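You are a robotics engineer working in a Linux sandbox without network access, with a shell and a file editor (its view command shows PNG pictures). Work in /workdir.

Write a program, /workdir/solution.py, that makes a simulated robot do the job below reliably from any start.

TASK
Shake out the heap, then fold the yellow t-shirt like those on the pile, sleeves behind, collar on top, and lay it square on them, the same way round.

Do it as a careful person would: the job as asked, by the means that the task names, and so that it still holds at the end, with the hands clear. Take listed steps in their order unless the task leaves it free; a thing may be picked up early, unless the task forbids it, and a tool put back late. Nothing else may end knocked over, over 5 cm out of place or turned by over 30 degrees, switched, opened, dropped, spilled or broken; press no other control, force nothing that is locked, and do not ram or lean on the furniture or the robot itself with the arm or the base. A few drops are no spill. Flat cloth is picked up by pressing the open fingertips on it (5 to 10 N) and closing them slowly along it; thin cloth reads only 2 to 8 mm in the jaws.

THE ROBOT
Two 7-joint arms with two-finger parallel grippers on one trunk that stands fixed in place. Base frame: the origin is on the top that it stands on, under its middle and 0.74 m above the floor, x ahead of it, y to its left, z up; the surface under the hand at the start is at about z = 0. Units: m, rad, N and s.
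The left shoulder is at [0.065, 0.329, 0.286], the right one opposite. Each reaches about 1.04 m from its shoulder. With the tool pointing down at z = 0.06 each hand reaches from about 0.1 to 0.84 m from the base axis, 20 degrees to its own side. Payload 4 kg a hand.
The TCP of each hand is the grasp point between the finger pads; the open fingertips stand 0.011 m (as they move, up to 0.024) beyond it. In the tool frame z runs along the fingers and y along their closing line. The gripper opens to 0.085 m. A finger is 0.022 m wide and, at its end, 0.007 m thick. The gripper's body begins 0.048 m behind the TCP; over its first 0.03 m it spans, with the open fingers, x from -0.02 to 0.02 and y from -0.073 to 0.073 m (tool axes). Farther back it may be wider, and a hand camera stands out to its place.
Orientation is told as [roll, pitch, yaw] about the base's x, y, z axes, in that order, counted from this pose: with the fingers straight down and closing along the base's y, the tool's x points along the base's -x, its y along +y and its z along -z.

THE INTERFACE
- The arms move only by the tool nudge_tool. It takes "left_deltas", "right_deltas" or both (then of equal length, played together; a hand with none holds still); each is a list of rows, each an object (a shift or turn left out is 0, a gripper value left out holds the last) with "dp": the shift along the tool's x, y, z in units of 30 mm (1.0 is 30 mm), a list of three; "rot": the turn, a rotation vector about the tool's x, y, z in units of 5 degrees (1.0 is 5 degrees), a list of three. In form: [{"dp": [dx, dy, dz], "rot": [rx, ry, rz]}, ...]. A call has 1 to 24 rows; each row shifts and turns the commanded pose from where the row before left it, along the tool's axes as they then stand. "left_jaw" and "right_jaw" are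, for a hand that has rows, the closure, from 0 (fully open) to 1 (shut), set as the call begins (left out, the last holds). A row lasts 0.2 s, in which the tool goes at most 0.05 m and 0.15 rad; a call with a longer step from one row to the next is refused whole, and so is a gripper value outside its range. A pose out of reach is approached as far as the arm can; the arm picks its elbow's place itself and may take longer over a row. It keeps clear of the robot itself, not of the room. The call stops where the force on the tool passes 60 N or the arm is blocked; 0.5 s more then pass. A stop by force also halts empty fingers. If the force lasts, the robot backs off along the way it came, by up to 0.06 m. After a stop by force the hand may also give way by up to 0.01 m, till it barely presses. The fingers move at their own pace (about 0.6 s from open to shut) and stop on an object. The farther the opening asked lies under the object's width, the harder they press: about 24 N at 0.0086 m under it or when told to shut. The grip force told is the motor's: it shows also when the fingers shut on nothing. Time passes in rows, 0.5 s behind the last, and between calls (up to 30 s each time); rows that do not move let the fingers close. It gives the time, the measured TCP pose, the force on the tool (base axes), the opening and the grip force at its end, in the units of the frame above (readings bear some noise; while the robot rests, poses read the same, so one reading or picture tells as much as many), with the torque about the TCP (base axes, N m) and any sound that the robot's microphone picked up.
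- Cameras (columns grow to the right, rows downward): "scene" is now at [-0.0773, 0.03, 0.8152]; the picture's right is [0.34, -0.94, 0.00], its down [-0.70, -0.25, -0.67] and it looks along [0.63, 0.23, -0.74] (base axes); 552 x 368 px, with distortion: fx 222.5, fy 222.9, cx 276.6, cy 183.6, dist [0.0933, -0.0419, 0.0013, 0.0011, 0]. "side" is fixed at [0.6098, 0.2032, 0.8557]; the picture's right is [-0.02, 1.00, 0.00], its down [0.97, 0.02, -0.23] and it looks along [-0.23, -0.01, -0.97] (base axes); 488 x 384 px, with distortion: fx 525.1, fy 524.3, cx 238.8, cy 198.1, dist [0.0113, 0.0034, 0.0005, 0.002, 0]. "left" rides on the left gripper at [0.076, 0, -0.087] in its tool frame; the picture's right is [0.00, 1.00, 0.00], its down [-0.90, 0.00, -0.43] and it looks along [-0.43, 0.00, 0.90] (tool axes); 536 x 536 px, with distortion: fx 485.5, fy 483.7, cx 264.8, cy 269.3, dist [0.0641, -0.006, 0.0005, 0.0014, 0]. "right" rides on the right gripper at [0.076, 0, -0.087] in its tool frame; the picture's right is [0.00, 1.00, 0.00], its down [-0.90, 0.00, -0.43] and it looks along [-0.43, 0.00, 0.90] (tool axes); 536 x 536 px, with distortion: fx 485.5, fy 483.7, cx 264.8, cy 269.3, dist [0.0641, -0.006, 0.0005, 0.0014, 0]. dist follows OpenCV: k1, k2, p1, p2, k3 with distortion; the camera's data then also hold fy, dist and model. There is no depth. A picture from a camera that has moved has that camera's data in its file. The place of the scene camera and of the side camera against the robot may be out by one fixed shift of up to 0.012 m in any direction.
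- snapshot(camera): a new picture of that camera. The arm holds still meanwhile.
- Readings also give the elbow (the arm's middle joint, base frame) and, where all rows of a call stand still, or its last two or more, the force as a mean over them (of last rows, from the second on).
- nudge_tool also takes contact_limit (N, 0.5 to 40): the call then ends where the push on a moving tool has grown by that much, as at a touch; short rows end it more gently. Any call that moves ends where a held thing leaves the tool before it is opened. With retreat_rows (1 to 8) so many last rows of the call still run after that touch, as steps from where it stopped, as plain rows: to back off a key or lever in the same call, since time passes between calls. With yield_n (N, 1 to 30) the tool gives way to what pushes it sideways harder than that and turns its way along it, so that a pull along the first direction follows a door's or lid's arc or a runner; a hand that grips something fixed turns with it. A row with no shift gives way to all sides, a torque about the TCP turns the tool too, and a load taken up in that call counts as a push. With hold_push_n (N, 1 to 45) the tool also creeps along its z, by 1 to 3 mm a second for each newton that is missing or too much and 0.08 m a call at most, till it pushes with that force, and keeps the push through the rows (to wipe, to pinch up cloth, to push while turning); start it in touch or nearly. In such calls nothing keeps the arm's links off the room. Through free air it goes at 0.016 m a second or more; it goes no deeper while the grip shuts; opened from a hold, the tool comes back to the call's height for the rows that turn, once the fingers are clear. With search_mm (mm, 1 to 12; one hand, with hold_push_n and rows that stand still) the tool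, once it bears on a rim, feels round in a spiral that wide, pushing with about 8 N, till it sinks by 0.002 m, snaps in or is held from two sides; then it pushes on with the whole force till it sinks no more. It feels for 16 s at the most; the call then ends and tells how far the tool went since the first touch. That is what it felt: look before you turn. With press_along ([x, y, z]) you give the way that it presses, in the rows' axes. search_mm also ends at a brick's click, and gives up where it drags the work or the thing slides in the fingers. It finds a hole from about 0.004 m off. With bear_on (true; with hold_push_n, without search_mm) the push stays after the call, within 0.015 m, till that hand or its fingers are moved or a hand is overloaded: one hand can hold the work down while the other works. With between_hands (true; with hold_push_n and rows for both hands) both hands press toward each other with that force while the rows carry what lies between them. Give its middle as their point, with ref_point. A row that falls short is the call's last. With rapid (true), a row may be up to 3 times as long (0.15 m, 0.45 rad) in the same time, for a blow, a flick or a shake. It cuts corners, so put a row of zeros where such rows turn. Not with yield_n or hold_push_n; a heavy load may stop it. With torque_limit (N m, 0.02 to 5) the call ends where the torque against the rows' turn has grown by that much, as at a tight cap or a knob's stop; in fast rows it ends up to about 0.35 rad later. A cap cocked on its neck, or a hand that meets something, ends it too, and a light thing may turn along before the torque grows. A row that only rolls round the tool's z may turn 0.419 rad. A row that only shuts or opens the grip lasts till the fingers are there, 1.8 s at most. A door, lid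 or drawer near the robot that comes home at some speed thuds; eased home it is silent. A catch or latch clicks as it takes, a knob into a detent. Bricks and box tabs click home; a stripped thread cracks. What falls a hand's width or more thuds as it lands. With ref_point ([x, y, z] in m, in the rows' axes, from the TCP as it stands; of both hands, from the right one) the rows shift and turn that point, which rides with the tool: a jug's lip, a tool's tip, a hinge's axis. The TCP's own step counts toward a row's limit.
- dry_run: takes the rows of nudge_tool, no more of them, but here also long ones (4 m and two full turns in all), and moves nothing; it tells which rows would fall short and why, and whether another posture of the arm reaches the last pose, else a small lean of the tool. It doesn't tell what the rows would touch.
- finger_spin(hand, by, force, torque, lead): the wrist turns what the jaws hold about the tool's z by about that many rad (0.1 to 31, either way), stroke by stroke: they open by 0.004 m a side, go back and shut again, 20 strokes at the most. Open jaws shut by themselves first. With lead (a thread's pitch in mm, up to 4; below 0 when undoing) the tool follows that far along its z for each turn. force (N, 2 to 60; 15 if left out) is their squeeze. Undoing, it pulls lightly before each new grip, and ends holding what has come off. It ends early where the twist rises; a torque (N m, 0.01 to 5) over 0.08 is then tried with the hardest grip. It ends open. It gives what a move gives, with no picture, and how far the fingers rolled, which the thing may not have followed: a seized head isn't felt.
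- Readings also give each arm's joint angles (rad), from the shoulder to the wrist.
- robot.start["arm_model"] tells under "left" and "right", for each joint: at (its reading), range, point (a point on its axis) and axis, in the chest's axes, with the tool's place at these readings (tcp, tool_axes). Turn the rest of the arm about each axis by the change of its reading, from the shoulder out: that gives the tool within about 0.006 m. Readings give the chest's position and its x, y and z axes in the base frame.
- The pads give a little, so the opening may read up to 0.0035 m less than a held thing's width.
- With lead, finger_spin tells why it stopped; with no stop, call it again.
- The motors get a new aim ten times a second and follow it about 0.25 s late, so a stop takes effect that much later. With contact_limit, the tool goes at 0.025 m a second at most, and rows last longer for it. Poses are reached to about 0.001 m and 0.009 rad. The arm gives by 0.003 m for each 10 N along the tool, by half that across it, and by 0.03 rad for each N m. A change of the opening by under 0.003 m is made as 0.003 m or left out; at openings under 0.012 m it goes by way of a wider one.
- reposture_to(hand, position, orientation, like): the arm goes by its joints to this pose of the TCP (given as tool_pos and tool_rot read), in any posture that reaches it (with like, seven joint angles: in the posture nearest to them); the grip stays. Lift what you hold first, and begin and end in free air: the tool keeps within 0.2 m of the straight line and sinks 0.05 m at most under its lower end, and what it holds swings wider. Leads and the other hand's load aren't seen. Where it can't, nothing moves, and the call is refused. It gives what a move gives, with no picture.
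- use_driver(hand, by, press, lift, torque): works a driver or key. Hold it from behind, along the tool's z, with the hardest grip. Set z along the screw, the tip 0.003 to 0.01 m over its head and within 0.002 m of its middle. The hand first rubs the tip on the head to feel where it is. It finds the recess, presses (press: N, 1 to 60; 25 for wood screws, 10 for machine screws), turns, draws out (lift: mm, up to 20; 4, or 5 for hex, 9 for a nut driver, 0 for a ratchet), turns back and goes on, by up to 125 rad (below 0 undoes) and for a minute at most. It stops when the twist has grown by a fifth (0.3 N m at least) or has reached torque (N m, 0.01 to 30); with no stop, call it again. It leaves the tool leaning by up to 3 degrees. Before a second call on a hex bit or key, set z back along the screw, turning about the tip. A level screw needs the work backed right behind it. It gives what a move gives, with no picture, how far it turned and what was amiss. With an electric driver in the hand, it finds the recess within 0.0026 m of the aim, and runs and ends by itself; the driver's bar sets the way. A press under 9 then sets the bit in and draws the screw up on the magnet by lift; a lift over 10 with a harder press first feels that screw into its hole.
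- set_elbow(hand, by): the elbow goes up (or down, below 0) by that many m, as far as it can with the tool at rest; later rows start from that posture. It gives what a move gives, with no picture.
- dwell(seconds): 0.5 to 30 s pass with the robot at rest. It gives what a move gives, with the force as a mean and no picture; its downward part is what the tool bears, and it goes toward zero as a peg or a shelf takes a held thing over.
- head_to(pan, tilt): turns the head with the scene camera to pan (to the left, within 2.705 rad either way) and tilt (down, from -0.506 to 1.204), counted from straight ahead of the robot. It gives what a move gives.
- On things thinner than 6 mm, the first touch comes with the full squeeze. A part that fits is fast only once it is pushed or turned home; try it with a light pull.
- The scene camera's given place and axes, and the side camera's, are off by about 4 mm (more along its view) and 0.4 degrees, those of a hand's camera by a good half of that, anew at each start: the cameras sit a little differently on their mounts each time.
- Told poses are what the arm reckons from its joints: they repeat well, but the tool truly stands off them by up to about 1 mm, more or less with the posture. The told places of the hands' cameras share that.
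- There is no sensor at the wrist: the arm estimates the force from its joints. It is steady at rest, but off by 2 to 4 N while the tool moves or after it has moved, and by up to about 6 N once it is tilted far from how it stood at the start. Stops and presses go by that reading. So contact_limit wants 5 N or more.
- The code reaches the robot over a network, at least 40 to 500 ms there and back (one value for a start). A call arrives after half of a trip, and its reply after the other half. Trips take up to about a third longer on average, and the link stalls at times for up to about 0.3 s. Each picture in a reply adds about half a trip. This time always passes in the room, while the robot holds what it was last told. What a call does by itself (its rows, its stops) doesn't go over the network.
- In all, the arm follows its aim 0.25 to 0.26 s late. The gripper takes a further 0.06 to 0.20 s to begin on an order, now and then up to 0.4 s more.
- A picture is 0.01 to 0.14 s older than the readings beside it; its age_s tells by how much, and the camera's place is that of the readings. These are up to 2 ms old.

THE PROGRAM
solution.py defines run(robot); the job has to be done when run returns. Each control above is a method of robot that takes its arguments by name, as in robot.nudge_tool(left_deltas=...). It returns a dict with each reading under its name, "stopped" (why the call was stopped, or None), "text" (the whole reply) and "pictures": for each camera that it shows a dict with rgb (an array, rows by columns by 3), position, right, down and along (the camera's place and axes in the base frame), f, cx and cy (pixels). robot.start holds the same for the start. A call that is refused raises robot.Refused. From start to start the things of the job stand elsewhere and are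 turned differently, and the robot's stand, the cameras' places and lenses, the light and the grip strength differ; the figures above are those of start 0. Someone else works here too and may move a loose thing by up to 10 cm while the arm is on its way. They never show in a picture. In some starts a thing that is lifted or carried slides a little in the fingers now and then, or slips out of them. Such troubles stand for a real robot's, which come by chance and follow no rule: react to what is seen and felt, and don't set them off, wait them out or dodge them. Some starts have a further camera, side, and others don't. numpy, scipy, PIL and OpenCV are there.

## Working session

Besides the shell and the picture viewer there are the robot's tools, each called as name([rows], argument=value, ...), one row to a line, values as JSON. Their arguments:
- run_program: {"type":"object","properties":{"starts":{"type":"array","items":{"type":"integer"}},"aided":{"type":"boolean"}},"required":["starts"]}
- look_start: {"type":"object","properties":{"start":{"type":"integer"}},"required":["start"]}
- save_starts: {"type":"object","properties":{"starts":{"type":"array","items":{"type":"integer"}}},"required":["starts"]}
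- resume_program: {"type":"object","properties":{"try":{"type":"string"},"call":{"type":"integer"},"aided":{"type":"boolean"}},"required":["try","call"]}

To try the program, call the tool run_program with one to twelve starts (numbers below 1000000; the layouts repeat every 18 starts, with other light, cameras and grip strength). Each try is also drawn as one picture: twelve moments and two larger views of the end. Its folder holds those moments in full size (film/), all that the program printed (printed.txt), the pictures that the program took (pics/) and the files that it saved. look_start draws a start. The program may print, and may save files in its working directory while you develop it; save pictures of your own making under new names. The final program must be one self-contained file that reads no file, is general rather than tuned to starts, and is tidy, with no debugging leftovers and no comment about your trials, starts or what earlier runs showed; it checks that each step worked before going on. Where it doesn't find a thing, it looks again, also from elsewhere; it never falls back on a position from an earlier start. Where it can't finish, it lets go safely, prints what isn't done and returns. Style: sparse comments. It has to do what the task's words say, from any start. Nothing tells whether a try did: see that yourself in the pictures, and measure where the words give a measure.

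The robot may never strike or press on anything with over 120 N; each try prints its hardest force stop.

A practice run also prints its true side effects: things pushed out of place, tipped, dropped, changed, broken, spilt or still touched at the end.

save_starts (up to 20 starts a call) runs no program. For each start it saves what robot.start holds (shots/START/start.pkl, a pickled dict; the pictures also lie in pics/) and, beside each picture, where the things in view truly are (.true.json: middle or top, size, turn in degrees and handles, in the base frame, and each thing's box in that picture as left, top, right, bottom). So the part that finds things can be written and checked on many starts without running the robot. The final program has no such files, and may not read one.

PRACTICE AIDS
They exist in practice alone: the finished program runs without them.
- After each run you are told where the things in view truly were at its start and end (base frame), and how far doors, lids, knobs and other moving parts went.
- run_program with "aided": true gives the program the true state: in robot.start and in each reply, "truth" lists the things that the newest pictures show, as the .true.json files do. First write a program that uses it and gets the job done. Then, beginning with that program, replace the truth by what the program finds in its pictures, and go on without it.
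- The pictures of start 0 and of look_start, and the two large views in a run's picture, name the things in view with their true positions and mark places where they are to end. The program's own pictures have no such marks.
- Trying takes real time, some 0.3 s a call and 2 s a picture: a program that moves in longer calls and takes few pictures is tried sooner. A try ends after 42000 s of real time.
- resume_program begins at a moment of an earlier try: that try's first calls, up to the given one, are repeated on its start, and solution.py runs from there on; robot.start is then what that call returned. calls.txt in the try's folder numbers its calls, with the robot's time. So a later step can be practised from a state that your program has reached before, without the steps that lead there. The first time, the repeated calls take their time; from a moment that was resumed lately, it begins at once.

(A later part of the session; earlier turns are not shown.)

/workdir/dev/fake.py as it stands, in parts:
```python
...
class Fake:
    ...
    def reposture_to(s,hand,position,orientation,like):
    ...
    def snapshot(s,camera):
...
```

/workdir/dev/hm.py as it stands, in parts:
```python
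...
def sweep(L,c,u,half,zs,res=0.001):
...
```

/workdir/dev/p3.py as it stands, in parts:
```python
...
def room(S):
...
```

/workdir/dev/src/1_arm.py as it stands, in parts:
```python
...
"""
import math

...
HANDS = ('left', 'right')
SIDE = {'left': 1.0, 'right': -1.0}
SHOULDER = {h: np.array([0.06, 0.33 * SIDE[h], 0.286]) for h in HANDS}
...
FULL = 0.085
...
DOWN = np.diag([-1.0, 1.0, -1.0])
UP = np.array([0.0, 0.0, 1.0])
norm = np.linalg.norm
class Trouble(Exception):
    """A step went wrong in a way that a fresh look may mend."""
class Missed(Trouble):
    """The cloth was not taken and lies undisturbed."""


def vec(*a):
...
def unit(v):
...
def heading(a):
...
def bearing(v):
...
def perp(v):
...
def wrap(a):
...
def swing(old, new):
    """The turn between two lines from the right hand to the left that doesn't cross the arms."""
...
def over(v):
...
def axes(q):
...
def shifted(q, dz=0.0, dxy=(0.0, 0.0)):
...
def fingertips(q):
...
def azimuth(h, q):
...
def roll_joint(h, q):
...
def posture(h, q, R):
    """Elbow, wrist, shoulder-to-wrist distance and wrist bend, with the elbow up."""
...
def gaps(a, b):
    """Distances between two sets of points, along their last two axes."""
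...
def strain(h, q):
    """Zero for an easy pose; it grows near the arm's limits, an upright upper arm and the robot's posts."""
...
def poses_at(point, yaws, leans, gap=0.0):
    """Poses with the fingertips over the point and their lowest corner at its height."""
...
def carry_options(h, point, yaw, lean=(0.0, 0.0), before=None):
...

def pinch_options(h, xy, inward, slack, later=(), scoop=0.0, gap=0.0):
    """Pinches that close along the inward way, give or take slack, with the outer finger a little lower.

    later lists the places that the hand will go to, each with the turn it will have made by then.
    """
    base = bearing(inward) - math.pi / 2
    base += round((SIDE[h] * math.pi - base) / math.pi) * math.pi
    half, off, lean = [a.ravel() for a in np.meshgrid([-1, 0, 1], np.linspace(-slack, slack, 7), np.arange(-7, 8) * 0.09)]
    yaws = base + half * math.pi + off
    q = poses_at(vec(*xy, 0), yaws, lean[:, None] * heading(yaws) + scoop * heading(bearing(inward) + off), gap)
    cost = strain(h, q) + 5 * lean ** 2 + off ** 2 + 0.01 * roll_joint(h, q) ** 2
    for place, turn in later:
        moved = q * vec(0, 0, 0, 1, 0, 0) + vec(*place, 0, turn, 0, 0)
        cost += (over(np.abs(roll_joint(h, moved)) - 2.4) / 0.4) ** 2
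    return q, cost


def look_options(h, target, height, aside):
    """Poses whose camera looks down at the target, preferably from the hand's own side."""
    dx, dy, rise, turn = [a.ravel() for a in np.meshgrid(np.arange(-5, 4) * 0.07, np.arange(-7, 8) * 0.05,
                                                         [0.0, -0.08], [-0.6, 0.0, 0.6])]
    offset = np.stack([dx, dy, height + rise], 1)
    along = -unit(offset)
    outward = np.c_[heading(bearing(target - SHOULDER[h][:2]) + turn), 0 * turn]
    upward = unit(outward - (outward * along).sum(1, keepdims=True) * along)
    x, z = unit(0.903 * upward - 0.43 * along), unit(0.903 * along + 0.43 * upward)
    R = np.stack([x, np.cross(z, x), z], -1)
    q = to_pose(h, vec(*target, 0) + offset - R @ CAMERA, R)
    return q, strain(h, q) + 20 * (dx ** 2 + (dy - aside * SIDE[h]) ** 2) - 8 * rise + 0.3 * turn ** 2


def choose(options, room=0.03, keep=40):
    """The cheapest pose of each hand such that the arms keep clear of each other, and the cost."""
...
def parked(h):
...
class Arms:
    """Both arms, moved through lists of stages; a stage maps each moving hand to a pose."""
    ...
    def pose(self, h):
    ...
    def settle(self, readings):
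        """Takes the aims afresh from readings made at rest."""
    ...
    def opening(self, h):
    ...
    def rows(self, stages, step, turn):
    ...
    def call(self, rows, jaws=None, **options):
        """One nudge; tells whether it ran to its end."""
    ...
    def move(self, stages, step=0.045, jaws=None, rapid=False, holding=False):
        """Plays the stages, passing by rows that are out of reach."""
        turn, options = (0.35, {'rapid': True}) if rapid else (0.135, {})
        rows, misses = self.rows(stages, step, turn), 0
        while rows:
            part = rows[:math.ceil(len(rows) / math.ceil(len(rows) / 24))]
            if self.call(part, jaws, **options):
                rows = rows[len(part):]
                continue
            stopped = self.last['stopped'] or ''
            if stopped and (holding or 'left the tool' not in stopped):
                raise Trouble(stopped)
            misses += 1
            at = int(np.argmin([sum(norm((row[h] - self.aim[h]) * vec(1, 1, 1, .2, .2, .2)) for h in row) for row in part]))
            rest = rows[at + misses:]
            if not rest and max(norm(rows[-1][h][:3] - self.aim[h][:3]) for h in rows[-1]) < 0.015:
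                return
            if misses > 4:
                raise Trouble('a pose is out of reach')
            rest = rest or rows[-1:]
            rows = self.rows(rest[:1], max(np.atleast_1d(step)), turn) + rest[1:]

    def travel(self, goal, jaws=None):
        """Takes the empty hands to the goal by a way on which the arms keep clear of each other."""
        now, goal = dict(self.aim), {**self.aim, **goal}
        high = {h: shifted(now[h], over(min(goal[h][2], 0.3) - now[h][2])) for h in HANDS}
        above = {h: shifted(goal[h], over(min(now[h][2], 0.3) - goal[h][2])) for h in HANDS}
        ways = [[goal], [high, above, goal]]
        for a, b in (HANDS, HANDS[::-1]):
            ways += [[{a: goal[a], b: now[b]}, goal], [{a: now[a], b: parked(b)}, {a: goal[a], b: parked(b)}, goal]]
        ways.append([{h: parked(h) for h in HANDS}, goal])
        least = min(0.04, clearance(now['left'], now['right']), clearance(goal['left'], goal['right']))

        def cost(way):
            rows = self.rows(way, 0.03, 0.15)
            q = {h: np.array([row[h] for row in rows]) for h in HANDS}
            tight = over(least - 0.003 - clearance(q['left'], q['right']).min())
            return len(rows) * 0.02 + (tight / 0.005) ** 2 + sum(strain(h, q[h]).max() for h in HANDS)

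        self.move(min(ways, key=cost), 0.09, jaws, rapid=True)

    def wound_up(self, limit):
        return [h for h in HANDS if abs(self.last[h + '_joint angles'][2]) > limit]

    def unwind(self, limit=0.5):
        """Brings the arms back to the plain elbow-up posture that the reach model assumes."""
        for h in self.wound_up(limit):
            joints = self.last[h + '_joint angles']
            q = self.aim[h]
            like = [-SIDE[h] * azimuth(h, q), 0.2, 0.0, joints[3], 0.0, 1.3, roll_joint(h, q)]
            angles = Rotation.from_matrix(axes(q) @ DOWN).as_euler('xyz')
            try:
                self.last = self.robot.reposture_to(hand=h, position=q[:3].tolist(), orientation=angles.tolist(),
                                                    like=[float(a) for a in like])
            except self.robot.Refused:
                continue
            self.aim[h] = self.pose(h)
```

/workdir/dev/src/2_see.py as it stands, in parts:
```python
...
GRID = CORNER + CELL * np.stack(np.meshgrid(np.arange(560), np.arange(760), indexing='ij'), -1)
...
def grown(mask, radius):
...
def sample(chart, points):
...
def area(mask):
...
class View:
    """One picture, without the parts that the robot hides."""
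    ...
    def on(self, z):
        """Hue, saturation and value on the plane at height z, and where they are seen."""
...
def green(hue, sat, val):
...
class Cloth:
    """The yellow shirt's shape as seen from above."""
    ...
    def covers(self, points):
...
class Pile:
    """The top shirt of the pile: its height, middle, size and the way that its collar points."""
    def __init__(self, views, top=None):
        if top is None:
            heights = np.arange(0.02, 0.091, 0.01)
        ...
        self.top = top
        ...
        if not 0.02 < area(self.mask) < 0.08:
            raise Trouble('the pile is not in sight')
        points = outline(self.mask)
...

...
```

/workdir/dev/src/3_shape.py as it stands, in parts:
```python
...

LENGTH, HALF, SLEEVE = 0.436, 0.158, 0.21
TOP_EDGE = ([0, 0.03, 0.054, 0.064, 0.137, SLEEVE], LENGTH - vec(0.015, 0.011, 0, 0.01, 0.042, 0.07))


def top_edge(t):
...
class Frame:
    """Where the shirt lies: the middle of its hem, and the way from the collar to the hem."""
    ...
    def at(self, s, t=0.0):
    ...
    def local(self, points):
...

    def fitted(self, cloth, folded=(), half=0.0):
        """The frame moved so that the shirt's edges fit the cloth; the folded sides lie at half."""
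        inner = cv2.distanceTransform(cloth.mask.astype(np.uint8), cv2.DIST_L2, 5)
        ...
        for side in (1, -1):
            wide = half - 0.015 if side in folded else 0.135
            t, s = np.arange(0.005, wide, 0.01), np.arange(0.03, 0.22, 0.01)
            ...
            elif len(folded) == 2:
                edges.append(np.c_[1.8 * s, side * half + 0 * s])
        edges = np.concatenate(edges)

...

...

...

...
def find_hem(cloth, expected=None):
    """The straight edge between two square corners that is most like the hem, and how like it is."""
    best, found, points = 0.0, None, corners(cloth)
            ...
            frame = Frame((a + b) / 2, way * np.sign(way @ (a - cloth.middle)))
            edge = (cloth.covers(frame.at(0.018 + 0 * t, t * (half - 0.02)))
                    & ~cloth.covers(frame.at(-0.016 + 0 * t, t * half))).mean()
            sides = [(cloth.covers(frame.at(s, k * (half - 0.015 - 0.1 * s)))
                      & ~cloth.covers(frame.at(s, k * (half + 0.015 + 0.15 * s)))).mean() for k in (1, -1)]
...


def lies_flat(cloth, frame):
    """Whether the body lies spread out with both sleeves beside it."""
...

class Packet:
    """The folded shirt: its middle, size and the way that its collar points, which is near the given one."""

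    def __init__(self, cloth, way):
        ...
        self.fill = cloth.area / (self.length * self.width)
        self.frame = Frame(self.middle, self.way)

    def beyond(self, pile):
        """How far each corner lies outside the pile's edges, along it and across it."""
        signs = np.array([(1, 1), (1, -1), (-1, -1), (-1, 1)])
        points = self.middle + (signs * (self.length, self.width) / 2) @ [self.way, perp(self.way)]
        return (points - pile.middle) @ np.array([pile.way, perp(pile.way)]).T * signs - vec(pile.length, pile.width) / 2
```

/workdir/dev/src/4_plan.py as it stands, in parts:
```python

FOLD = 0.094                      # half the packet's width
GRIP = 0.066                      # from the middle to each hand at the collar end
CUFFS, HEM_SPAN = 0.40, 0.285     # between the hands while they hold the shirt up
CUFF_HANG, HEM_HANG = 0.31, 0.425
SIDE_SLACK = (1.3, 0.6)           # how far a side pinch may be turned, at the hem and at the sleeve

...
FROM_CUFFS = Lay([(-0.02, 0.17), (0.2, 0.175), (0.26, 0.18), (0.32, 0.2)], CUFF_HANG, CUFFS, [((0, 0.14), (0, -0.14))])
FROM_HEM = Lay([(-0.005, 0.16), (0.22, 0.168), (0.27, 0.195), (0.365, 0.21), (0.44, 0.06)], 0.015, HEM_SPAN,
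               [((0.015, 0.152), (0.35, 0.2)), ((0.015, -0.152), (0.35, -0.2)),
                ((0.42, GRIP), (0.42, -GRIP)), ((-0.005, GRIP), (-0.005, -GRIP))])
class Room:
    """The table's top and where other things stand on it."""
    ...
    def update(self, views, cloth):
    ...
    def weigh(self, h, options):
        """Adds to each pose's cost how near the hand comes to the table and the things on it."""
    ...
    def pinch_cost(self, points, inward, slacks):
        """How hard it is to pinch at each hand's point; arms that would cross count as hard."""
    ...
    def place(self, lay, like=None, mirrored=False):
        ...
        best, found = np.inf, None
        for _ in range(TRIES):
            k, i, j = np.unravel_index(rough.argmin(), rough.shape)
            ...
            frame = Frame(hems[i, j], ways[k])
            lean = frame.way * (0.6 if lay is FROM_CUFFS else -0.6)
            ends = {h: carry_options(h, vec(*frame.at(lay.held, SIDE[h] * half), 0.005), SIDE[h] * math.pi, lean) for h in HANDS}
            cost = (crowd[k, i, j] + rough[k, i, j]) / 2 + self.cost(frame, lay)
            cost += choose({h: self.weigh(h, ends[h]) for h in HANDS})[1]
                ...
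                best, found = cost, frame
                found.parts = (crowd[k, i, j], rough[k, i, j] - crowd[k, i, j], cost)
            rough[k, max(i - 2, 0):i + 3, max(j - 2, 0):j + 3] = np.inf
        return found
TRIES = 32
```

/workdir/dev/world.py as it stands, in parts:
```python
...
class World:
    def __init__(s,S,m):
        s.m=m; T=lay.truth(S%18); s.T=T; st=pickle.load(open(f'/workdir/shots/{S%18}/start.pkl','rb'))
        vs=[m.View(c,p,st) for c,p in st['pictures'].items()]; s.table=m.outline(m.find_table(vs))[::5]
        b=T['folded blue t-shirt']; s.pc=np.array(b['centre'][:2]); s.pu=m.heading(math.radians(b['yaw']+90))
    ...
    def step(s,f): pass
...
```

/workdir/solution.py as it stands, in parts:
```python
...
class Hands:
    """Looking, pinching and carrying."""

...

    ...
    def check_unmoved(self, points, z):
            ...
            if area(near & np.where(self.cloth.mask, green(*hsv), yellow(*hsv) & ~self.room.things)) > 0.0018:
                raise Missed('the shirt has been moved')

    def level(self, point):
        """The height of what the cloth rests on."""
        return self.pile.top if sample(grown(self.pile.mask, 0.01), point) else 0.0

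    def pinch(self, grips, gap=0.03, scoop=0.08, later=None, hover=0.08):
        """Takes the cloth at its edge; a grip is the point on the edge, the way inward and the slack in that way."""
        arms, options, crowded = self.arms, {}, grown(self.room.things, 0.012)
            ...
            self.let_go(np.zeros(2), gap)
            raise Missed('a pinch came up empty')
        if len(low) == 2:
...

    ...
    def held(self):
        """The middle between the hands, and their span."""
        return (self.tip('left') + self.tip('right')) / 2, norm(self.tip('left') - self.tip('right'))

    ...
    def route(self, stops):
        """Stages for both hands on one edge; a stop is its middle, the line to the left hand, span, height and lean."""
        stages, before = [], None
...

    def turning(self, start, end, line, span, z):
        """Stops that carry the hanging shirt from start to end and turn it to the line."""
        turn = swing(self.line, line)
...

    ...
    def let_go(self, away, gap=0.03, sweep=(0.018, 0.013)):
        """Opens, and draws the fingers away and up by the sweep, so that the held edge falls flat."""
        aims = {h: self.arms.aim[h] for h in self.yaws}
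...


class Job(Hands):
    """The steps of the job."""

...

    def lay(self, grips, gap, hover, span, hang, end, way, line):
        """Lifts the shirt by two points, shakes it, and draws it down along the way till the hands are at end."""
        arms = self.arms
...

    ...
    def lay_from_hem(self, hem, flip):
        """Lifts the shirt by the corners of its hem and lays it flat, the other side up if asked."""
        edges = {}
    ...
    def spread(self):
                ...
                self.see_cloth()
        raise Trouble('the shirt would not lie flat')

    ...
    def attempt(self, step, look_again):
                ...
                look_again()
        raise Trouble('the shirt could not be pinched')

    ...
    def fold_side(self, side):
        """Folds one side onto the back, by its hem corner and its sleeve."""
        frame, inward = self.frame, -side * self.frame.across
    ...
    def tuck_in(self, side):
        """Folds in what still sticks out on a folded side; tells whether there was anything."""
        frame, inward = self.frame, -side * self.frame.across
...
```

```bash
cd /workdir/dev; python3 - <<'E'
import re
def sub(f,a,b,n=1):
    s=open(f).read(); assert s.count(a)>=1,(f,a); open(f,'w').write(s.replace(a,b) if n==0 else s.replace(a,b,n))
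f='src/1_arm.py'
sub(f,'''    """The cloth was not taken and lies undisturbed."""
''','''    """The cloth lies much as it did, and the step can be tried again."""


class Slipped(Trouble):
    """A hand has lost the cloth."""


class OutOfReach(Trouble):
    """An arm can't get to its pose by this way."""
''')
a=open(f).read(); i=a.index('def pinch_options'); j=a.index('def look_options')
a=a[:i]+'''def slide(yaw, inward, gap):
    """How far a hand slides inward before it shuts, so that its inner finger doesn't drag the shirt outward."""
    closing = perp(heading(yaw))
    share = (closing * inward).sum(-1, keepdims=True)
    return closing * share * np.abs(share) * gap / 2


def pinch_options(h, xy, inward, slack, later=(), scoop=0.0, gap=0.0):
    """Pinches that close on xy along the inward way, give or take slack, with the outer finger a little lower.

    later lists the places that the hand will go to, each with the turn it will have made by then.
    """
    base = bearing(inward) - math.pi / 2
    base += round((SIDE[h] * math.pi - base) / math.pi) * math.pi
    half, off, lean = [a.ravel() for a in np.meshgrid([-1, 0, 1], np.linspace(-slack, slack, 7), np.arange(-7, 8) * 0.09)]
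    yaws = base + half * math.pi + off
    leans = lean[:, None] * heading(yaws) + (scoop * np.cos(off))[:, None] * heading(bearing(inward) + off)
    q = poses_at(vec(*xy, 0), yaws, leans, gap)
    q[:, :2] -= slide(yaws, inward, gap)
    cost = strain(h, q) + 5 * lean ** 2 + off ** 2 + 0.01 * roll_joint(h, q) ** 2
    for place, turn in later:
        moved = q * vec(0, 0, 0, 1, 0, 0) + vec(*place, 0, turn, 0, 0)
        cost += (over(np.abs(roll_joint(h, moved)) - 2.4) / 0.4) ** 2
    return q, cost


'''+a[j:]
open(f,'w').write(a)
sub(f,'''            if stopped and (holding or 'left the tool' not in stopped):
                raise Trouble(stopped)
''','''            if stopped and 'left the tool' not in stopped:
                raise Trouble(stopped)
            if stopped and holding:
                raise Slipped('the shirt slipped out of a hand')
''')
sub(f,"raise Trouble('a pose is out of reach')","raise OutOfReach('a pose is out of reach')")
a=open(f).read(); i=a.index("        self.move(min(ways, key=cost)")
a=a[:i]+'''        try:
            self.move(min(ways, key=cost), 0.09, jaws, rapid=True)
        except OutOfReach:
            for h in HANDS:
                self.reposture(h, parked(h))
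            self.move([goal], 0.09, jaws, rapid=True)

    def reposture(self, h, q):
        """Goes to the pose by the joints, in the plain elbow-up posture that the reach model assumes."""
        R = axes(q)
        elbow, wrist, _, bend = posture(h, q, R)
        upper = unit(elbow - SHOULDER[h])
        like = [-SIDE[h] * azimuth(h, q), math.acos(upper[2]), 0, math.acos(upper @ unit(wrist - elbow)), 0, bend, roll_joint(h, q)]
        try:
            self.last = self.robot.reposture_to(hand=h, position=q[:3].tolist(), like=[float(a) for a in like],
                                                orientation=Rotation.from_matrix(R @ DOWN).as_euler('xyz').tolist())
        except self.robot.Refused:
            return
        self.aim[h] = self.pose(h)

    def wound_up(self, limit):
        return [h for h in HANDS if abs(self.last[h + '_joint angles'][2]) > limit]

    def unwind(self, limit):
        for h in self.wound_up(limit):
            self.reposture(h, self.aim[h])

    def raise_elbows(self):
        """Lifts an elbow that has swung in toward the other arm or the trunk."""
        for h in HANDS:
            elbow, wrist, _, _ = posture(h, self.aim[h], axes(self.aim[h]))
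            if SIDE[h] * (elbow - self.last[h + '_elbow'])[:2] @ perp(unit((wrist - SHOULDER[h])[:2])) > 0.045:
                self.last = self.robot.set_elbow(hand=h, by=0.3)
'''
open(f,'w').write(a)

f='src/3_shape.py'
sub(f,'"""The straight edge between two square corners','"""The nearly straight edge between two square corners')
sub(f,'''            edge = (cloth.covers(frame.at(0.018 + 0 * t, t * (half - 0.02)))
                    & ~cloth.covers(frame.at(-0.016 + 0 * t, t * half))).mean()
''','''            edge = max((cloth.covers(frame.at(0.016 - bow * (1 - t * t), t * (half - 0.02)))
                        & ~cloth.covers(frame.at(-0.014 - bow * (1 - t * t), t * half))).mean() - 3 * abs(bow)
                       for bow in (-0.012, 0, 0.012, 0.024))
''')
sub(f,'''

class Packet:''','''

def lies_folded(cloth, frame, folded):
    """Whether the shirt has its full length and straight folds on the folded sides."""
    t = vec(-0.04, 0, 0.04)
    low, high = frame.ends(cloth, t)
    sides = np.array([frame.side(cloth, k, np.arange(0.04, 0.39, 0.02)) for k in folded])
    return (np.abs(low).max() < 0.025 and np.abs(high - top_edge(t)).max() < 0.025
            and (np.abs(sides - FOLD) < 0.027).all())


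class Packet:''')
sub(f,'''        self.frame = Frame(self.middle, self.way)
''','''        self.frame = Frame(self.middle, self.way)
        self.face_up = cloth.motif > 0.0015

    def like(self, pile, short):
        """Whether it is square, front up and of the pile's size; it may be shorter by so much."""
        return (self.face_up and self.fill > 0.83 and abs(self.width - pile.width) < 0.021
                and -short < self.length - pile.length < 0.028)
''')
sub(f,"LENGTH, HALF, SLEEVE = 0.436, 0.158, 0.21\n","LENGTH, HALF, SLEEVE = 0.436, 0.158, 0.21\nFOLD = 0.094                      # half the packet's width\n")
sub(f,"def fitted(self, cloth, folded=(), half=0.0):","def fitted(self, cloth, folded=()):")
sub(f,"; the folded sides lie at half.","." )
sub(f,"wide = half - 0.015 if","wide = FOLD - 0.015 if")
sub(f,"side * half + 0 * s","side * FOLD + 0 * s")

f='src/4_plan.py'
sub(f,"FOLD = 0.094                      # half the packet's width\n","")
sub(f,"TRIES = 32\n","") if "TRIES = 32\n" in open(f).read() else sub(f,"TRIES = 32","")
sub(f,"range(TRIES)","range(32)")
sub(f,"                found.parts = (crowd[k, i, j], rough[k, i, j] - crowd[k, i, j], cost)\n","")
sub(f,'''            lean = frame.way * (0.6 if lay is FROM_CUFFS else -0.6)
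            ends = {h: carry_options(h, vec(*frame.at(lay.held, SIDE[h] * half), 0.005), SIDE[h] * math.pi, lean) for h in HANDS}
''','''            drawn = frame.way * np.sign(LENGTH / 2 - lay.held)
            ends = {h: carry_options(h, vec(*frame.at(lay.held, SIDE[h] * half) + 0.04 * drawn, 0.03), SIDE[h] * math.pi, -0.5 * drawn)
                    for h in HANDS}
''')
sub(f,"((0.015, 0.152), (0.35, 0.2)), ((0.015, -0.152), (0.35, -0.2))","((0.02, 0.15), (0.35, 0.2)), ((0.02, -0.15), (0.35, -0.2))")
sub(f,"SIDE_SLACK = (1.3, 0.6) ","SIDE_SLACK = (1.2, 0.6) ")
E
cat > src/5_job.py <<'E'


UPRIGHT = (0.0, 0.0)
ALL_LAYERS = 0.0068               # the least opening with the whole packet in the jaws
SIDE_RELEASE = (0.1, (0.028, 0.004))
CROSS_RELEASE = (0.1, (0.035, 0.004))


class Hands:
    """Looking, pinching and carrying."""

    def __init__(self, robot):
        self.robot, self.arms = robot, Arms(robot)
        self.room = self.cloth = self.pile = self.line = None
        self.yaws = {}

    def view(self, camera):
        reply = self.robot.snapshot(camera=camera)
        return View(camera, reply['pictures'][camera], self.arms.last)

    def look(self, left, right=None, height=0.58, aside=0.1):
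        targets = {'left': left, 'right': left if right is None else right}
        poses = choose({h: look_options(h, targets[h], height, aside) for h in HANDS}, 0.06)[0]
        self.arms.travel(poses, {h: FULL for h in HANDS})
        self.arms.unwind(0.5)
        self.arms.settle({})
        return [self.view(h) for h in HANDS]

    def survey(self):
        """Looks over the table, from more places while the shirt or the pile is missing."""
        views = []
        for x, left, right in ((0.35, 0.42, -0.15), (0.55, 0.15, -0.45), (0.22, 0.55, 0.0)):
            views += self.look(vec(x, left), vec(x, right)) + [self.view('scene')]
            try:
                self.room = self.room or Room(views)
                self.cloth = Cloth(views, grown(self.room.top, 0.03))
                self.room.update(views, self.cloth)
                if self.pile is None or not (self.cloth.mask & self.pile.mask).any():
                    self.pile = Pile(views, 0.05)
                return
            except Trouble as trouble:
                missing = trouble
        raise missing

    def see_pile(self):
        for _ in range(3):
            near = self.pile.middle
            try:
                self.pile = Pile(self.look(near, height=0.5, aside=0.2))
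            except Trouble:
                self.survey()
                continue
            if norm(self.pile.middle - near) < 0.04:
                return
        raise Trouble('the pile is not in sight')

    def see_cloth(self, near=None, z=0.003):
        near = self.cloth.middle if near is None else near
        for _ in range(3):
            views = self.look(near)
            try:
                self.cloth = Cloth(views, grown(self.room.top, 0.03), z)
            except Trouble:
                self.survey()
            else:
                self.room.update(views, self.cloth)
                if self.cloth.whole:
                    return
            near = self.cloth.middle

    def moved(self, camera, mask, colour, z, margin, within):
        """Whether a new picture shows bare table where a thing was, or its colour on what was bare table."""
        *hsv, seen = self.view(camera).on(z)
        rim = grown(mask, margin) & grown(~mask, margin)
        return area(seen & within & ~rim & np.where(mask, green(*hsv), colour(*hsv))) > 0.0018

    def level(self, point):
        """The height of what the cloth rests on."""
        return self.pile.top if sample(grown(self.pile.mask, 0.01), point) else 0.0

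    def pinch(self, grips, gap=0.028, scoop=0.08, later=None, hover=0.08):
        """Takes the cloth at its edge; a grip is the point on the edge, the way inward and the slack in that way."""
        arms, options, crowded = self.arms, {}, grown(self.room.things, 0.012)
        level = {h: self.level(edge + inward * gap) for h, (edge, inward, _) in grips.items()}
        # On the pile both fingers stay on the shirt, and the hand doesn't slide.
        travel = {h: 0.0 if level[h] else gap for h in grips}
        for h, (edge, inward, slack) in grips.items():
            deeper = [d for d in (0, 0.005, 0.01) if level[h] or not sample(crowded, edge + inward * (d - 0.007))] + [0.015]
            q, cost = pinch_options(h, edge + inward * (gap - 0.003 + deeper[0]), inward, slack,
                                    later[h] if later else (), 0.0 if level[h] else scoop, travel[h])
            options[h] = self.room.weigh(h, (shifted(q, level[h] * 1.2), cost))
        low = choose(options)[0]
        above = {h: shifted(low[h], hover) if h in low else parked(h) for h in HANDS}
        arms.travel(above, {h: gap for h in low})
        if arms.wound_up(1.3):
            arms.move([{h: shifted(above[h], 0.1) for h in low}])
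            arms.unwind(1.3)
            arms.move([above])
        arms.raise_elbows()
        for h in low:
            near = (norm(GRID - grips[h][0], axis=-1) < 0.07) & (self.cloth.mask | ~self.room.things)
            if self.moved(h, self.cloth.mask, yellow, level[h] + 0.006, 0.012, near):
                raise Missed('the shirt has been moved')
        arms.move([{h: shifted(low[h], dz) for h in low} for dz in (0.014, 0.002)], [0.04, 0.006])
        arms.call([{h: shifted(arms.aim[h], 0, k * slide(low[h][3], grips[h][1], travel[h])) for h in low}
                   for k in (0, 0, 0, 0.5, 1)], hold_push_n=7)
        arms.call([{h: shifted(arms.aim[h], 0.0001 * k) for h in low} for k in (1, 2, 3, 4)], {h: 0.0 for h in low})
        self.yaws = {h: low[h][3] for h in low}
        if not self.holding():
            self.let_go(np.zeros(2), gap)
            raise Missed('a pinch came up empty')
        if len(low) == 2:
            self.line = unit(self.tip('left') - self.tip('right'))

    def holding(self, least=0.0006):
        return all(least < self.arms.opening(h) < 0.025 for h in self.yaws)

    def tip(self, h):
        return fingertips(self.arms.aim[h])[:2]

    def held(self):
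        """The middle between the hands, and their span."""
        return (self.tip('left') + self.tip('right')) / 2, norm(self.tip('left') - self.tip('right'))

    def poses(self, points, lean, turn=0.0, before=None):
        before = before or self.arms.aim
        return choose({h: self.room.weigh(h, carry_options(h, points[h], self.yaws[h] + turn, lean, before[h]))
                       for h in points}, 0.02)[0]

    def route(self, stops):
        """Stages for both hands on one edge; a stop is its middle, the line to the left hand, span, height and lean."""
        stages, before = [], None
        for middle, line, span, z, lean in stops:
            points = {h: vec(*(middle + SIDE[h] * line * span / 2), z) for h in HANDS}
            before = self.poses(points, lean, swing(self.line, line), before)
            stages.append(before)
        return stages

    def turning(self, start, end, line, span, z):
        """Stops that carry the hanging shirt from start to end and turn it to the line."""
        now = self.tip('left') - self.tip('right')
        turn = swing(now, line)
        steps = max(abs(turn) / 0.5, norm(end - start) / 0.2)
        return [(start + (end - start) * k, heading(bearing(now) + turn * k), span, z, UPRIGHT)
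                for k in np.linspace(0, 1, 2 + int(steps))]

    def fold_over(self, ends, way, lean, sweep):
        """Takes the held edge over in an arc, along the way, to each hand's end; after an early slip it goes back."""
        starts = {h: vec(*self.tip(h), 0) for h in ends}
        stages, before = [], None
        for k in np.arange(1, 7) / 6:
            ahead, rise = (1 - math.cos(k * math.pi)) / 2, 0.42 * math.sin(k * math.pi)
            points = {h: starts[h] + (ends[h] - starts[h]) * vec(ahead, ahead, k) + UP * rise * norm(ends[h] - starts[h])
                      for h in ends}
            before = self.poses(points, -way * lean * k * k, before=before)
            stages.append(before)
        try:
            self.arms.move(stages, 0.035, holding=True)
        except Slipped:
            if all(norm(self.tip(h) - starts[h][:2]) < 3 * norm(self.tip(h) - ends[h][:2]) for h in ends):
                self.arms.move([self.poses({h: starts[h] + 0.006 * UP for h in ends}, 0.3 * way)], 0.035)
                self.let_go(-way)
                raise Missed('the shirt slipped out of a hand') from None
            self.arms.move(stages[-1:], 0.035)
        self.let_go(way, sweep=sweep)

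    def let_go(self, away, gap=0.03, sweep=(0.018, 0.013)):
        """Opens, and draws the fingers away and up by the sweep, so that the held edge falls flat."""
        aims = {h: self.arms.aim[h] for h in self.yaws}
        dips = {h: 0.002 + gap / 2 * abs(axes(q)[2, 1]) for h, q in aims.items()}
        stages = [{h: shifted(q, dips[h] * k + dz, away * d) for h, q in aims.items()}
                  for k, d, dz in ((0.4, 0, 0), (0.8, 0, 0), (1, 0.002, 0), (1, sweep[0] / 2, sweep[1] / 2), (1, *sweep))]
        ease = np.linspace(1, 0, 6)
        above = {h: shifted(stages[-1][h], 0.06, away * 0.01) * np.c_[np.ones((6, 4)), ease, ease] for h in aims}
        stages.append(choose({h: (q, strain(h, q) + 1 - ease) for h, q in above.items()}, 0.02)[0])
        self.yaws = {}
        with contextlib.suppress(OutOfReach):
            self.arms.move(stages, jaws={h: gap for h in aims})

    def put_down(self):
        """Lowers whatever the hands hold to where it last lay, and lets go."""
        if not self.yaws:
            return
        tips = np.array([fingertips(self.arms.aim[h]) for h in self.yaws])
        places = tips[:, :2] - tips[:, :2].mean(0) + self.cloth.middle
        for z in (tips[:, 2].max(), self.level(self.cloth.middle) + 0.04):
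            with contextlib.suppress(Trouble):
                self.arms.move([self.poses({h: vec(*place, z) for h, place in zip(self.yaws, places)}, UPRIGHT)], 0.035)
        with contextlib.suppress(Trouble):
            self.let_go(np.zeros(2), 0.05)


class Job(Hands):
    """The steps of the job."""

    def __init__(self, robot):
        super().__init__(robot)
        self.frame = self.packet = None
        self.hem_half = FOLD

    def lay(self, grips, gap, hover, span, hang, end, way, line):
        """Lifts the shirt by two points, shakes it, and draws it down along the way till the hands are at end."""
        arms = self.arms
        start, top = end - way * (hang + 0.035), hang + 0.045
        turn = swing(grips['left'][0] - grips['right'][0], line)
        self.pinch(grips, gap, later={h: [(p + SIDE[h] * line * span / 2, turn) for p in (start, end)] for h in HANDS},
                   hover=hover)
        middle, narrow = self.held()
        centre, aloft = self.cloth.middle, (start + end) / 2
        stops = [((2 * middle + centre) / 3, self.line, min(narrow, span), self.level(middle) + 0.13, UPRIGHT)]
        if narrow < span - 0.02:
            arms.move(self.route(stops + [(centre, self.line, narrow, top, UPRIGHT)]))
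            apart = arms.rows(self.route([(centre, self.line, span, top, UPRIGHT)]), 0.03, 0.1)
            stops = []
            if not arms.call(apart, contact_limit=9):
                span = max(narrow, self.held()[1] - 0.03)
        arms.move(self.route(stops + self.turning(centre, aloft, line, span, top)))
        arms.raise_elbows()
        shakes = [(aloft + way * d, line, span, top, UPRIGHT) for d in (0.05, -0.05, 0.05, -0.05, 0.05, 0)]
        arms.move(self.route(shakes), 0.149, rapid=True)
        down = [(start, line, span, hang + 0.02, UPRIGHT), (start + way * 0.05, line, span, hang - 0.04, UPRIGHT),
                (end - way * 0.04, line, span, 0.03, -0.3 * way), (end, line, span, 0.005, -0.5 * way)]
        arms.move(self.route(down), [0.045, 0.045, 0.045, 0.02])
        self.let_go(way, sweep=(0.032, 0.002))

    def shake_out(self, again):
        """Lifts the shirt by two far tips and lays it out; done again, one of them is the tip that hung lowest."""
        points = self.cloth.outline
        apart = gaps(points, points)
        i = np.argmax(points @ self.frame.way if again else apart.max(1))
        a, b = sorted((points[i], points[apart[i].argmax()]), key=lambda p: -p[1])
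        grips = {'left': (a, unit(b - a), 0.5), 'right': (b, unit(a - b), 0.5)}
        frame = self.room.place(FROM_CUFFS, self.room.place(FROM_HEM))
        self.lay(grips, 0.035, 0.13, CUFFS, CUFF_HANG, frame.at(CUFF_HANG), -frame.way, frame.across)
        self.frame = frame
        self.see_cloth(frame.at(0.16))

    def lay_from_hem(self, hem, flip):
        """Lifts the shirt by the corners of its hem and lays it flat, the other side up if asked."""
        edges = {}
        for side in (1, -1):
            corner = self.cloth.tip(hem.at(0, side * HALF), hem.way + side * hem.across, 0.05) - side * hem.across * 0.016
            edge = self.cloth.edge(corner - hem.way * 0.03, hem.way, 0.05)
            edges[side] = corner if edge is None else edge
        direct = -1 if flip else 1
        side = min((1, -1), key=lambda k: 8 * (k != direct) + self.room.pinch_cost(
            {h: edges[k * SIDE[h]] for h in HANDS}, hem.way, (0.5, 0.5)))
        frame = self.room.place(FROM_HEM, mirrored=side != direct)
        self.lay({h: (edges[side * SIDE[h]], -hem.way, 0.5) for h in HANDS}, 0.03, 0.08, HEM_SPAN, HEM_HANG,
                 frame.at(FROM_HEM.held), frame.way, frame.across * side * direct)
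        self.frame = frame
        self.see_cloth(frame.at(LENGTH / 2))

    def spread(self):
        """Shakes the shirt out and gets it to lie flat on its front."""
        self.frame, shaken = None, False
        self.see_cloth(z=self.level(self.cloth.middle) + 0.003)
        for left in range(9, -1, -1):
            hem, score = find_hem(self.cloth, self.frame)
            if score > 0.75:
                self.frame = hem.fitted(self.cloth)
                face_up = self.cloth.area > 0.13 and self.cloth.motif > 0.0012
                if lies_flat(self.cloth, self.frame) and not face_up and self.frame.way[0] > -0.1:
                    return
            if not left or self.arms.last['time'] > PATIENCE:
                break
            try:
                if score > 0.75:
                    self.lay_from_hem(hem, face_up)
                else:
                    self.shake_out(shaken)
                shaken = score <= 0.75
            except Missed:
                self.see_cloth()
        raise Trouble('the shirt would not lie flat')

    def refit(self, folded):
        self.see_cloth(self.frame.at(LENGTH / 2))
        self.frame = self.frame.fitted(self.cloth, folded)

    def attempt(self, step, look_again):
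        """Does a step, which is told how often it has missed, with a fresh look after each miss."""
        for misses in range(4):
            try:
                return step(misses)
            except Missed:
                look_again()
        raise Trouble('the shirt could not be pinched')

    def fold_in(self, side, grips, half, heights):
        frame, inward = self.frame, -side * self.frame.across
        self.pinch(grips)
        reaches = {h: max(side * frame.local(self.tip(h))[1] - half, 0.025) for h in grips}
        self.fold_over({h: vec(*(self.tip(h) + inward * (2 * reach - 0.018)), z)
                        for (h, reach), z in zip(reaches.items(), heights)}, inward, *SIDE_RELEASE)

    def fold_side(self, side, half):
        """Folds one side onto the back, by its hem corner and its sleeve."""
        frame, inward = self.frame, -side * self.frame.across
        tip = self.cloth.tip(frame.at(0.36, side * SLEEVE), -inward - 0.6 * frame.way, 0.08)
        s = vec(0.021, np.clip(frame.local(tip)[0] - 0.022, 0.31, 0.37))
        edges = frame.at(s, side * frame.side(self.cloth, side, s))
        hands = self.room.share(edges, inward)[1]
        self.fold_in(side, {h: (edge, inward, slack) for h, edge, slack in zip(hands, edges, SIDE_SLACK)}, half, (0.009, 0.018))

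    def tuck_in(self, side):
        """Folds in what still sticks out on a folded side; tells whether there was anything."""
        frame, inward = self.frame, -side * self.frame.across
        s = np.arange(0.015, 0.39, 0.005)
        reach = np.convolve(frame.side(self.cloth, side, s), np.ones(3) / 3, 'same')
        if reach.max() < FOLD + 0.02:
            return False
        edge = frame.at(s[reach.argmax()], side * reach.max())
        hand = min(HANDS, key=lambda h: pinch_options(h, edge, inward, 0.5)[1].min())
        self.fold_in(side, {hand: (edge, inward, 0.5)}, FOLD - 0.004, (0.014,))
        return True

    def fold_across(self):
        """Folds the collar end over onto the hem, holding the shoulders together with their flaps."""
        frame = self.frame
        if not lies_folded(self.cloth, frame, (1, -1)):
            raise Trouble('the sides did not fold straight')
        self.hem_half = min(frame.side(self.cloth, k, vec(0.02, 0.035)).mean() for k in (1, -1))
        t = np.array([k * np.clip(frame.side(self.cloth, k, 0.385)[0] - 0.018, 0.06, 0.08) for k in (1, -1)])
        edges = frame.at(frame.ends(self.cloth, t)[1], t)
        self.pinch({h: (edge, frame.way, 0.3) for h, edge in zip(HANDS, edges)}, 0.04, 0.11)
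        places = {h: frame.local(self.tip(h)) for h in HANDS}
        self.fold_over({h: vec(*frame.at(LENGTH - 0.017 - s, t), 0.017) for h, (s, t) in places.items()}, frame.way, *CROSS_RELEASE)

    def fold(self):
        """Folds both sides in, the second to match the first, and then the shirt in half."""
        folded, half = (), FOLD
        for side in (1, -1):
            self.attempt(lambda _: self.fold_side(side, half), lambda: self.refit(folded))
            folded += (side,)
            self.refit(folded)
            for _ in range(2):
                if not self.attempt(lambda _: self.tuck_in(side), lambda: self.refit(folded)):
                    break
                self.refit(folded)
            if not lies_folded(self.cloth, self.frame, folded):
                raise Trouble('a side did not fold straight')
            half = (FOLD + np.median(self.frame.side(self.cloth, side, np.arange(0.2, 0.39, 0.02)))) / 2
        self.attempt(lambda _: self.fold_across(), lambda: self.refit(folded))
        self.see_packet(self.frame.at(0.1), self.frame.way)

    def see_packet(self, near, way, short=0.03):
        self.see_cloth(near, self.level(near) + 0.012)
        self.packet = Packet(self.cloth, way)
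        if not self.packet.like(self.pile, short):
            raise Trouble('the folded shirt is not like those on the pile')

    def lay_packet(self, fold, way, hang, level):
        """Sets the hanging packet's fold down near its place and draws the collar end down along the way."""
        line, span, foot = perp(way), self.held()[1], fold + way * 0.014
        stops = self.turning(self.held()[0], foot, line, span, max(level, self.pile.top) + hang + 0.035)
        self.arms.move(self.route(stops), 0.035, holding=True)
        self.arms.raise_elbows()
        around = norm(GRID - self.pile.middle, axis=-1) < 0.3
        if level and any(self.moved(h, self.pile.mask, blue, level, 0.025, around) for h in (*HANDS, 'scene')):
            return False
        stops = [(foot + way * k * hang * math.cos(a), line, span, level + z + k * hang * math.sin(a), -0.6 * math.cos(a) * way)
                 for a, k, z in ((1.54, 1, 0), (1.1, 0.93, 0.008), (0.7, 0.9, 0.008), (0.35, 0.91, 0.008))]
        stops.append((fold + way * hang, line, span, level + 0.013, -0.6 * way))
        self.arms.move(self.route(stops), 0.03)
        self.let_go(way, 0.04)
        return True

    def carry_packet(self, misses):
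        """Takes the packet by all its layers at the collar end and lays it on the pile."""
        arms, pile, packet, frame = self.arms, self.pile, self.packet, self.packet.frame
        grip = np.clip(self.hem_half - 0.022 - 0.006 * misses, 0.056, GRIP)
        edges = [self.cloth.edge(frame.at(0, SIDE[h] * grip), frame.way, 0.16) for h in HANDS]
        turn = swing(frame.across, perp(pile.way))
        later = {h: [(pile.middle + pile.way * d + SIDE[h] * perp(pile.way) * grip, turn) for d in (-0.1, 0.1)] for h in HANDS}
        self.pinch({h: (edge, -frame.way, 0.3) for h, edge in zip(HANDS, edges)}, 0.048, 0.17, later)
        if misses < 2 and not self.holding(ALL_LAYERS):
            self.let_go(frame.way, 0.04)
            raise Missed('a hand has not got all the layers')
        middle, span = self.held()
        s, t = frame.local(middle)
        hang, fold = packet.length / 2 - s, frame.at(packet.length / 2, t)
        arms.move(self.route([(fold + frame.way * 0.92 * hang * math.cos(a), self.line, span, 0.92 * hang * math.sin(a), UPRIGHT)
                              for a in (0.35, 0.7, 1.1)]), 0.035, holding=True)
        way = heading(bearing(pile.way) + wrap(bearing(self.line) - bearing(frame.across)))
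        place = Frame(pile.middle, pile.way).at(max(packet.length, pile.length) / 2 - 0.002, t)
        if not self.lay_packet(place, way, hang, pile.top):
            self.lay_packet(fold, -perp(self.line), hang, 0.0)
            raise Missed('the pile has been moved')

    def stack(self):
        """Lays the packet on the pile and checks how it lies."""
        def look_again():
            self.see_packet(self.packet.middle, self.packet.way)
            self.see_pile()

        self.see_pile()
        self.attempt(self.carry_packet, look_again)
        self.see_packet(self.pile.middle, self.pile.way, 0.02)
        if np.abs(self.packet.beyond(self.pile)).max() > 0.023:
            raise Trouble('the folded shirt is not square on the pile')
E
sed -i 's/^import math$/import contextlib\nimport math/' src/1_arm.py
sed -i 's/^ALL_LAYERS = /PATIENCE = 1000                   # s after which nothing is begun anew\nALL_LAYERS = /' src/5_job.py
cat t1.py all.sh world.py
```

```text
import sys,os,time; sys.path.insert(0,'/workdir'); sys.path.insert(0,'/workdir/dev')
import importlib, fake, world
for S in map(int,sys.argv[1:]):
    d=f'/tmp/f_start{S}'; os.makedirs(d,exist_ok=True); os.chdir(d); t0=time.time()
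    import solution as m; importlib.reload(m)
    W=world.World(S,m); world.hook(m,W); f=fake.Fake(S,m,W)
    m.run(f); print(S,'layout',S%18,'sim %.0f s, cpu %.0f s'%(f.t,time.time()-t0),'unwinds',os.popen('grep -c look/unwind log.txt; grep -c pinch/unwind log.txt').read().split(),('\n'+os.popen('grep -E "WARN|REFUSED|TROUBLE|missed" log.txt | cut -c1-150').read()).rstrip())
python3 t1.py 0 1 2 3 4 5 6 7 8 > /tmp/a.txt 2>&1 & python3 t1.py 9 10 11 12 13 14 15 16 17 > /tmp/b.txt 2>&1; wait; cat /tmp/a.txt /tmp/b.txt
# scripted paper world: the outline follows what the job means to do
import numpy as np,cv2,math,pickle,lay,json
class World:
    def __init__(s,S,m):
        s.m=m; T=lay.truth(S%18); s.T=T; st=pickle.load(open(f'/workdir/shots/{S%18}/start.pkl','rb'))
        vs=[m.View(c,p,st) for c,p in st['pictures'].items()]; s.table=m.outline(m.find_table(vs))[::5]
        b=T['folded blue t-shirt']; s.pc=np.array(b['centre'][:2]); s.pu=m.heading(math.radians(b['yaw']+90))
        tw=T['purple towel']['centre'][:2] if 'purple towel' in T else {2:(0.82,-0.25),16:(0.598,0.273)}[S%18]
        s.towel=np.array(tw)+np.array([[1,1],[1,-1],[-1,-1],[-1,1]])*[0.1,0.115]
        y=T['yellow t-shirt']; c=np.array(y['own_corners'])[2:,:2]; a=m.unit(c[1]-c[0]); n=m.perp(a); mid=c.mean(0); n=n*np.sign(n@(np.array(y['neck'][:2])-mid))
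        s.cloth=mid+np.array([(-.122,0),(-.07,.08),(.05,.09),(.122,0),(.06,-.08),(-.05,-.07)])@np.array([a,n]); s.z=0.002
    def shape(s,frame,left,right=None):
        right=right or left; s.cloth=frame.at(*np.array(left+[(a,-b) for a,b in right[::-1]]).T)
    def jaw(s,f,h,w): return max(w,0.003)
    def step(s,f): pass
    def render(s,p):
        m=s.m; im=np.zeros_like(p['rgb']); im[:]=(90,55,35)
        def fill(P,z,col):
            P=np.concatenate([np.linspace(a,b,12) for a,b in zip(P,np.roll(P,-1,0))]); X=np.c_[P,0*P[:,0]+z]
            q=dict(p); d=X-q['position']; dep=np.maximum(d@q['along'],0.05); x=d@q['right']/dep; y=d@q['down']/dep
            k=1+q['dist'][0]*np.minimum(x*x+y*y,1)+q['dist'][1]*np.minimum(x*x+y*y,1)**2
            cv2.fillPoly(im,[np.int32(np.c_[x*k*q['f']+q['cx'],y*k*q['fy']+q['cy']]*16)],col,shift=4)
        R=np.array([s.pu,m.perp(s.pu)]); sq=np.array([[1,1],[1,-1],[-1,-1],[-1,1]])
        fill(s.table,0,(130,190,150)); fill(s.towel,0.01,(110,50,120)); fill(s.pc+(sq*[.135,.11])@R,0.01,(220,190,140))
        fill(s.pc+np.array([(.1,.09),(.109,.05),(.095,0),(.109,-.05),(.1,-.09),(-.109,-.09),(-.109,.09)])@R,0.044,(70,120,180))
        fill(s.cloth,s.z,(220,175,40)); return im
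FLAT=[(0,.158),(.26,.166),(.27,.205),(.366,.21),(.394,.137),(.426,.064),(.436,.054),(.421,0.001)]
STRIP=[(0,.094),(.412,.094),(.426,.064),(.436,.054),(.421,0.001)]
def hook(m,W):
    J=m.Dev if hasattr(m,'Dev') else m.Job; W.done=set()
    lay0,fold0,go0=J.lay,J.fold_over,J.let_go
    def lay_(s,grips,gap,hover,span,hang,end,way,line):
        lay0(s,grips,gap,hover,span,hang,end,way,line)
        if hang<0.35: W.shape(m.Frame(end-way*hang,-way),[(0,.158),(.2,.165),(.28,.21),(.32,.2)])
        else: W.f=m.Frame(end+way*0.015,way); W.shape(W.f,FLAT)
        W.z=0.002
    def fold_(s,ends,way,*a,**k):
        fold0(s,ends,way,*a,**k)
        if abs(way@W.f.way)>0.8: W.shape(W.f,[(-.002,.001),(-.015,.054),(0,.094),(.205,.094)])
        else:
            k=-np.sign(way@W.f.across); W.n=getattr(W,'n',0)+len(ends)
            if W.n%2==0: W.done.add(k); W.shape(W.f,*[STRIP if k in W.done else FLAT for k in (1,-1)])
    def go_(s,away,*a,**k):
        tips=[m.fingertips(s.arms.aim[h]) for h in s.yaws]; go0(s,away,*a,**k)
        if tips[0][2]>0.045: W.shape(m.Frame(W.pc+W.pu*0.096,W.pu),[(-.002,.001),(-.015,.054),(0,.094),(.205,.094)]); W.z=0.055
    J.lay,J.fold_over,J.let_go=lay_,fold_,go_
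```

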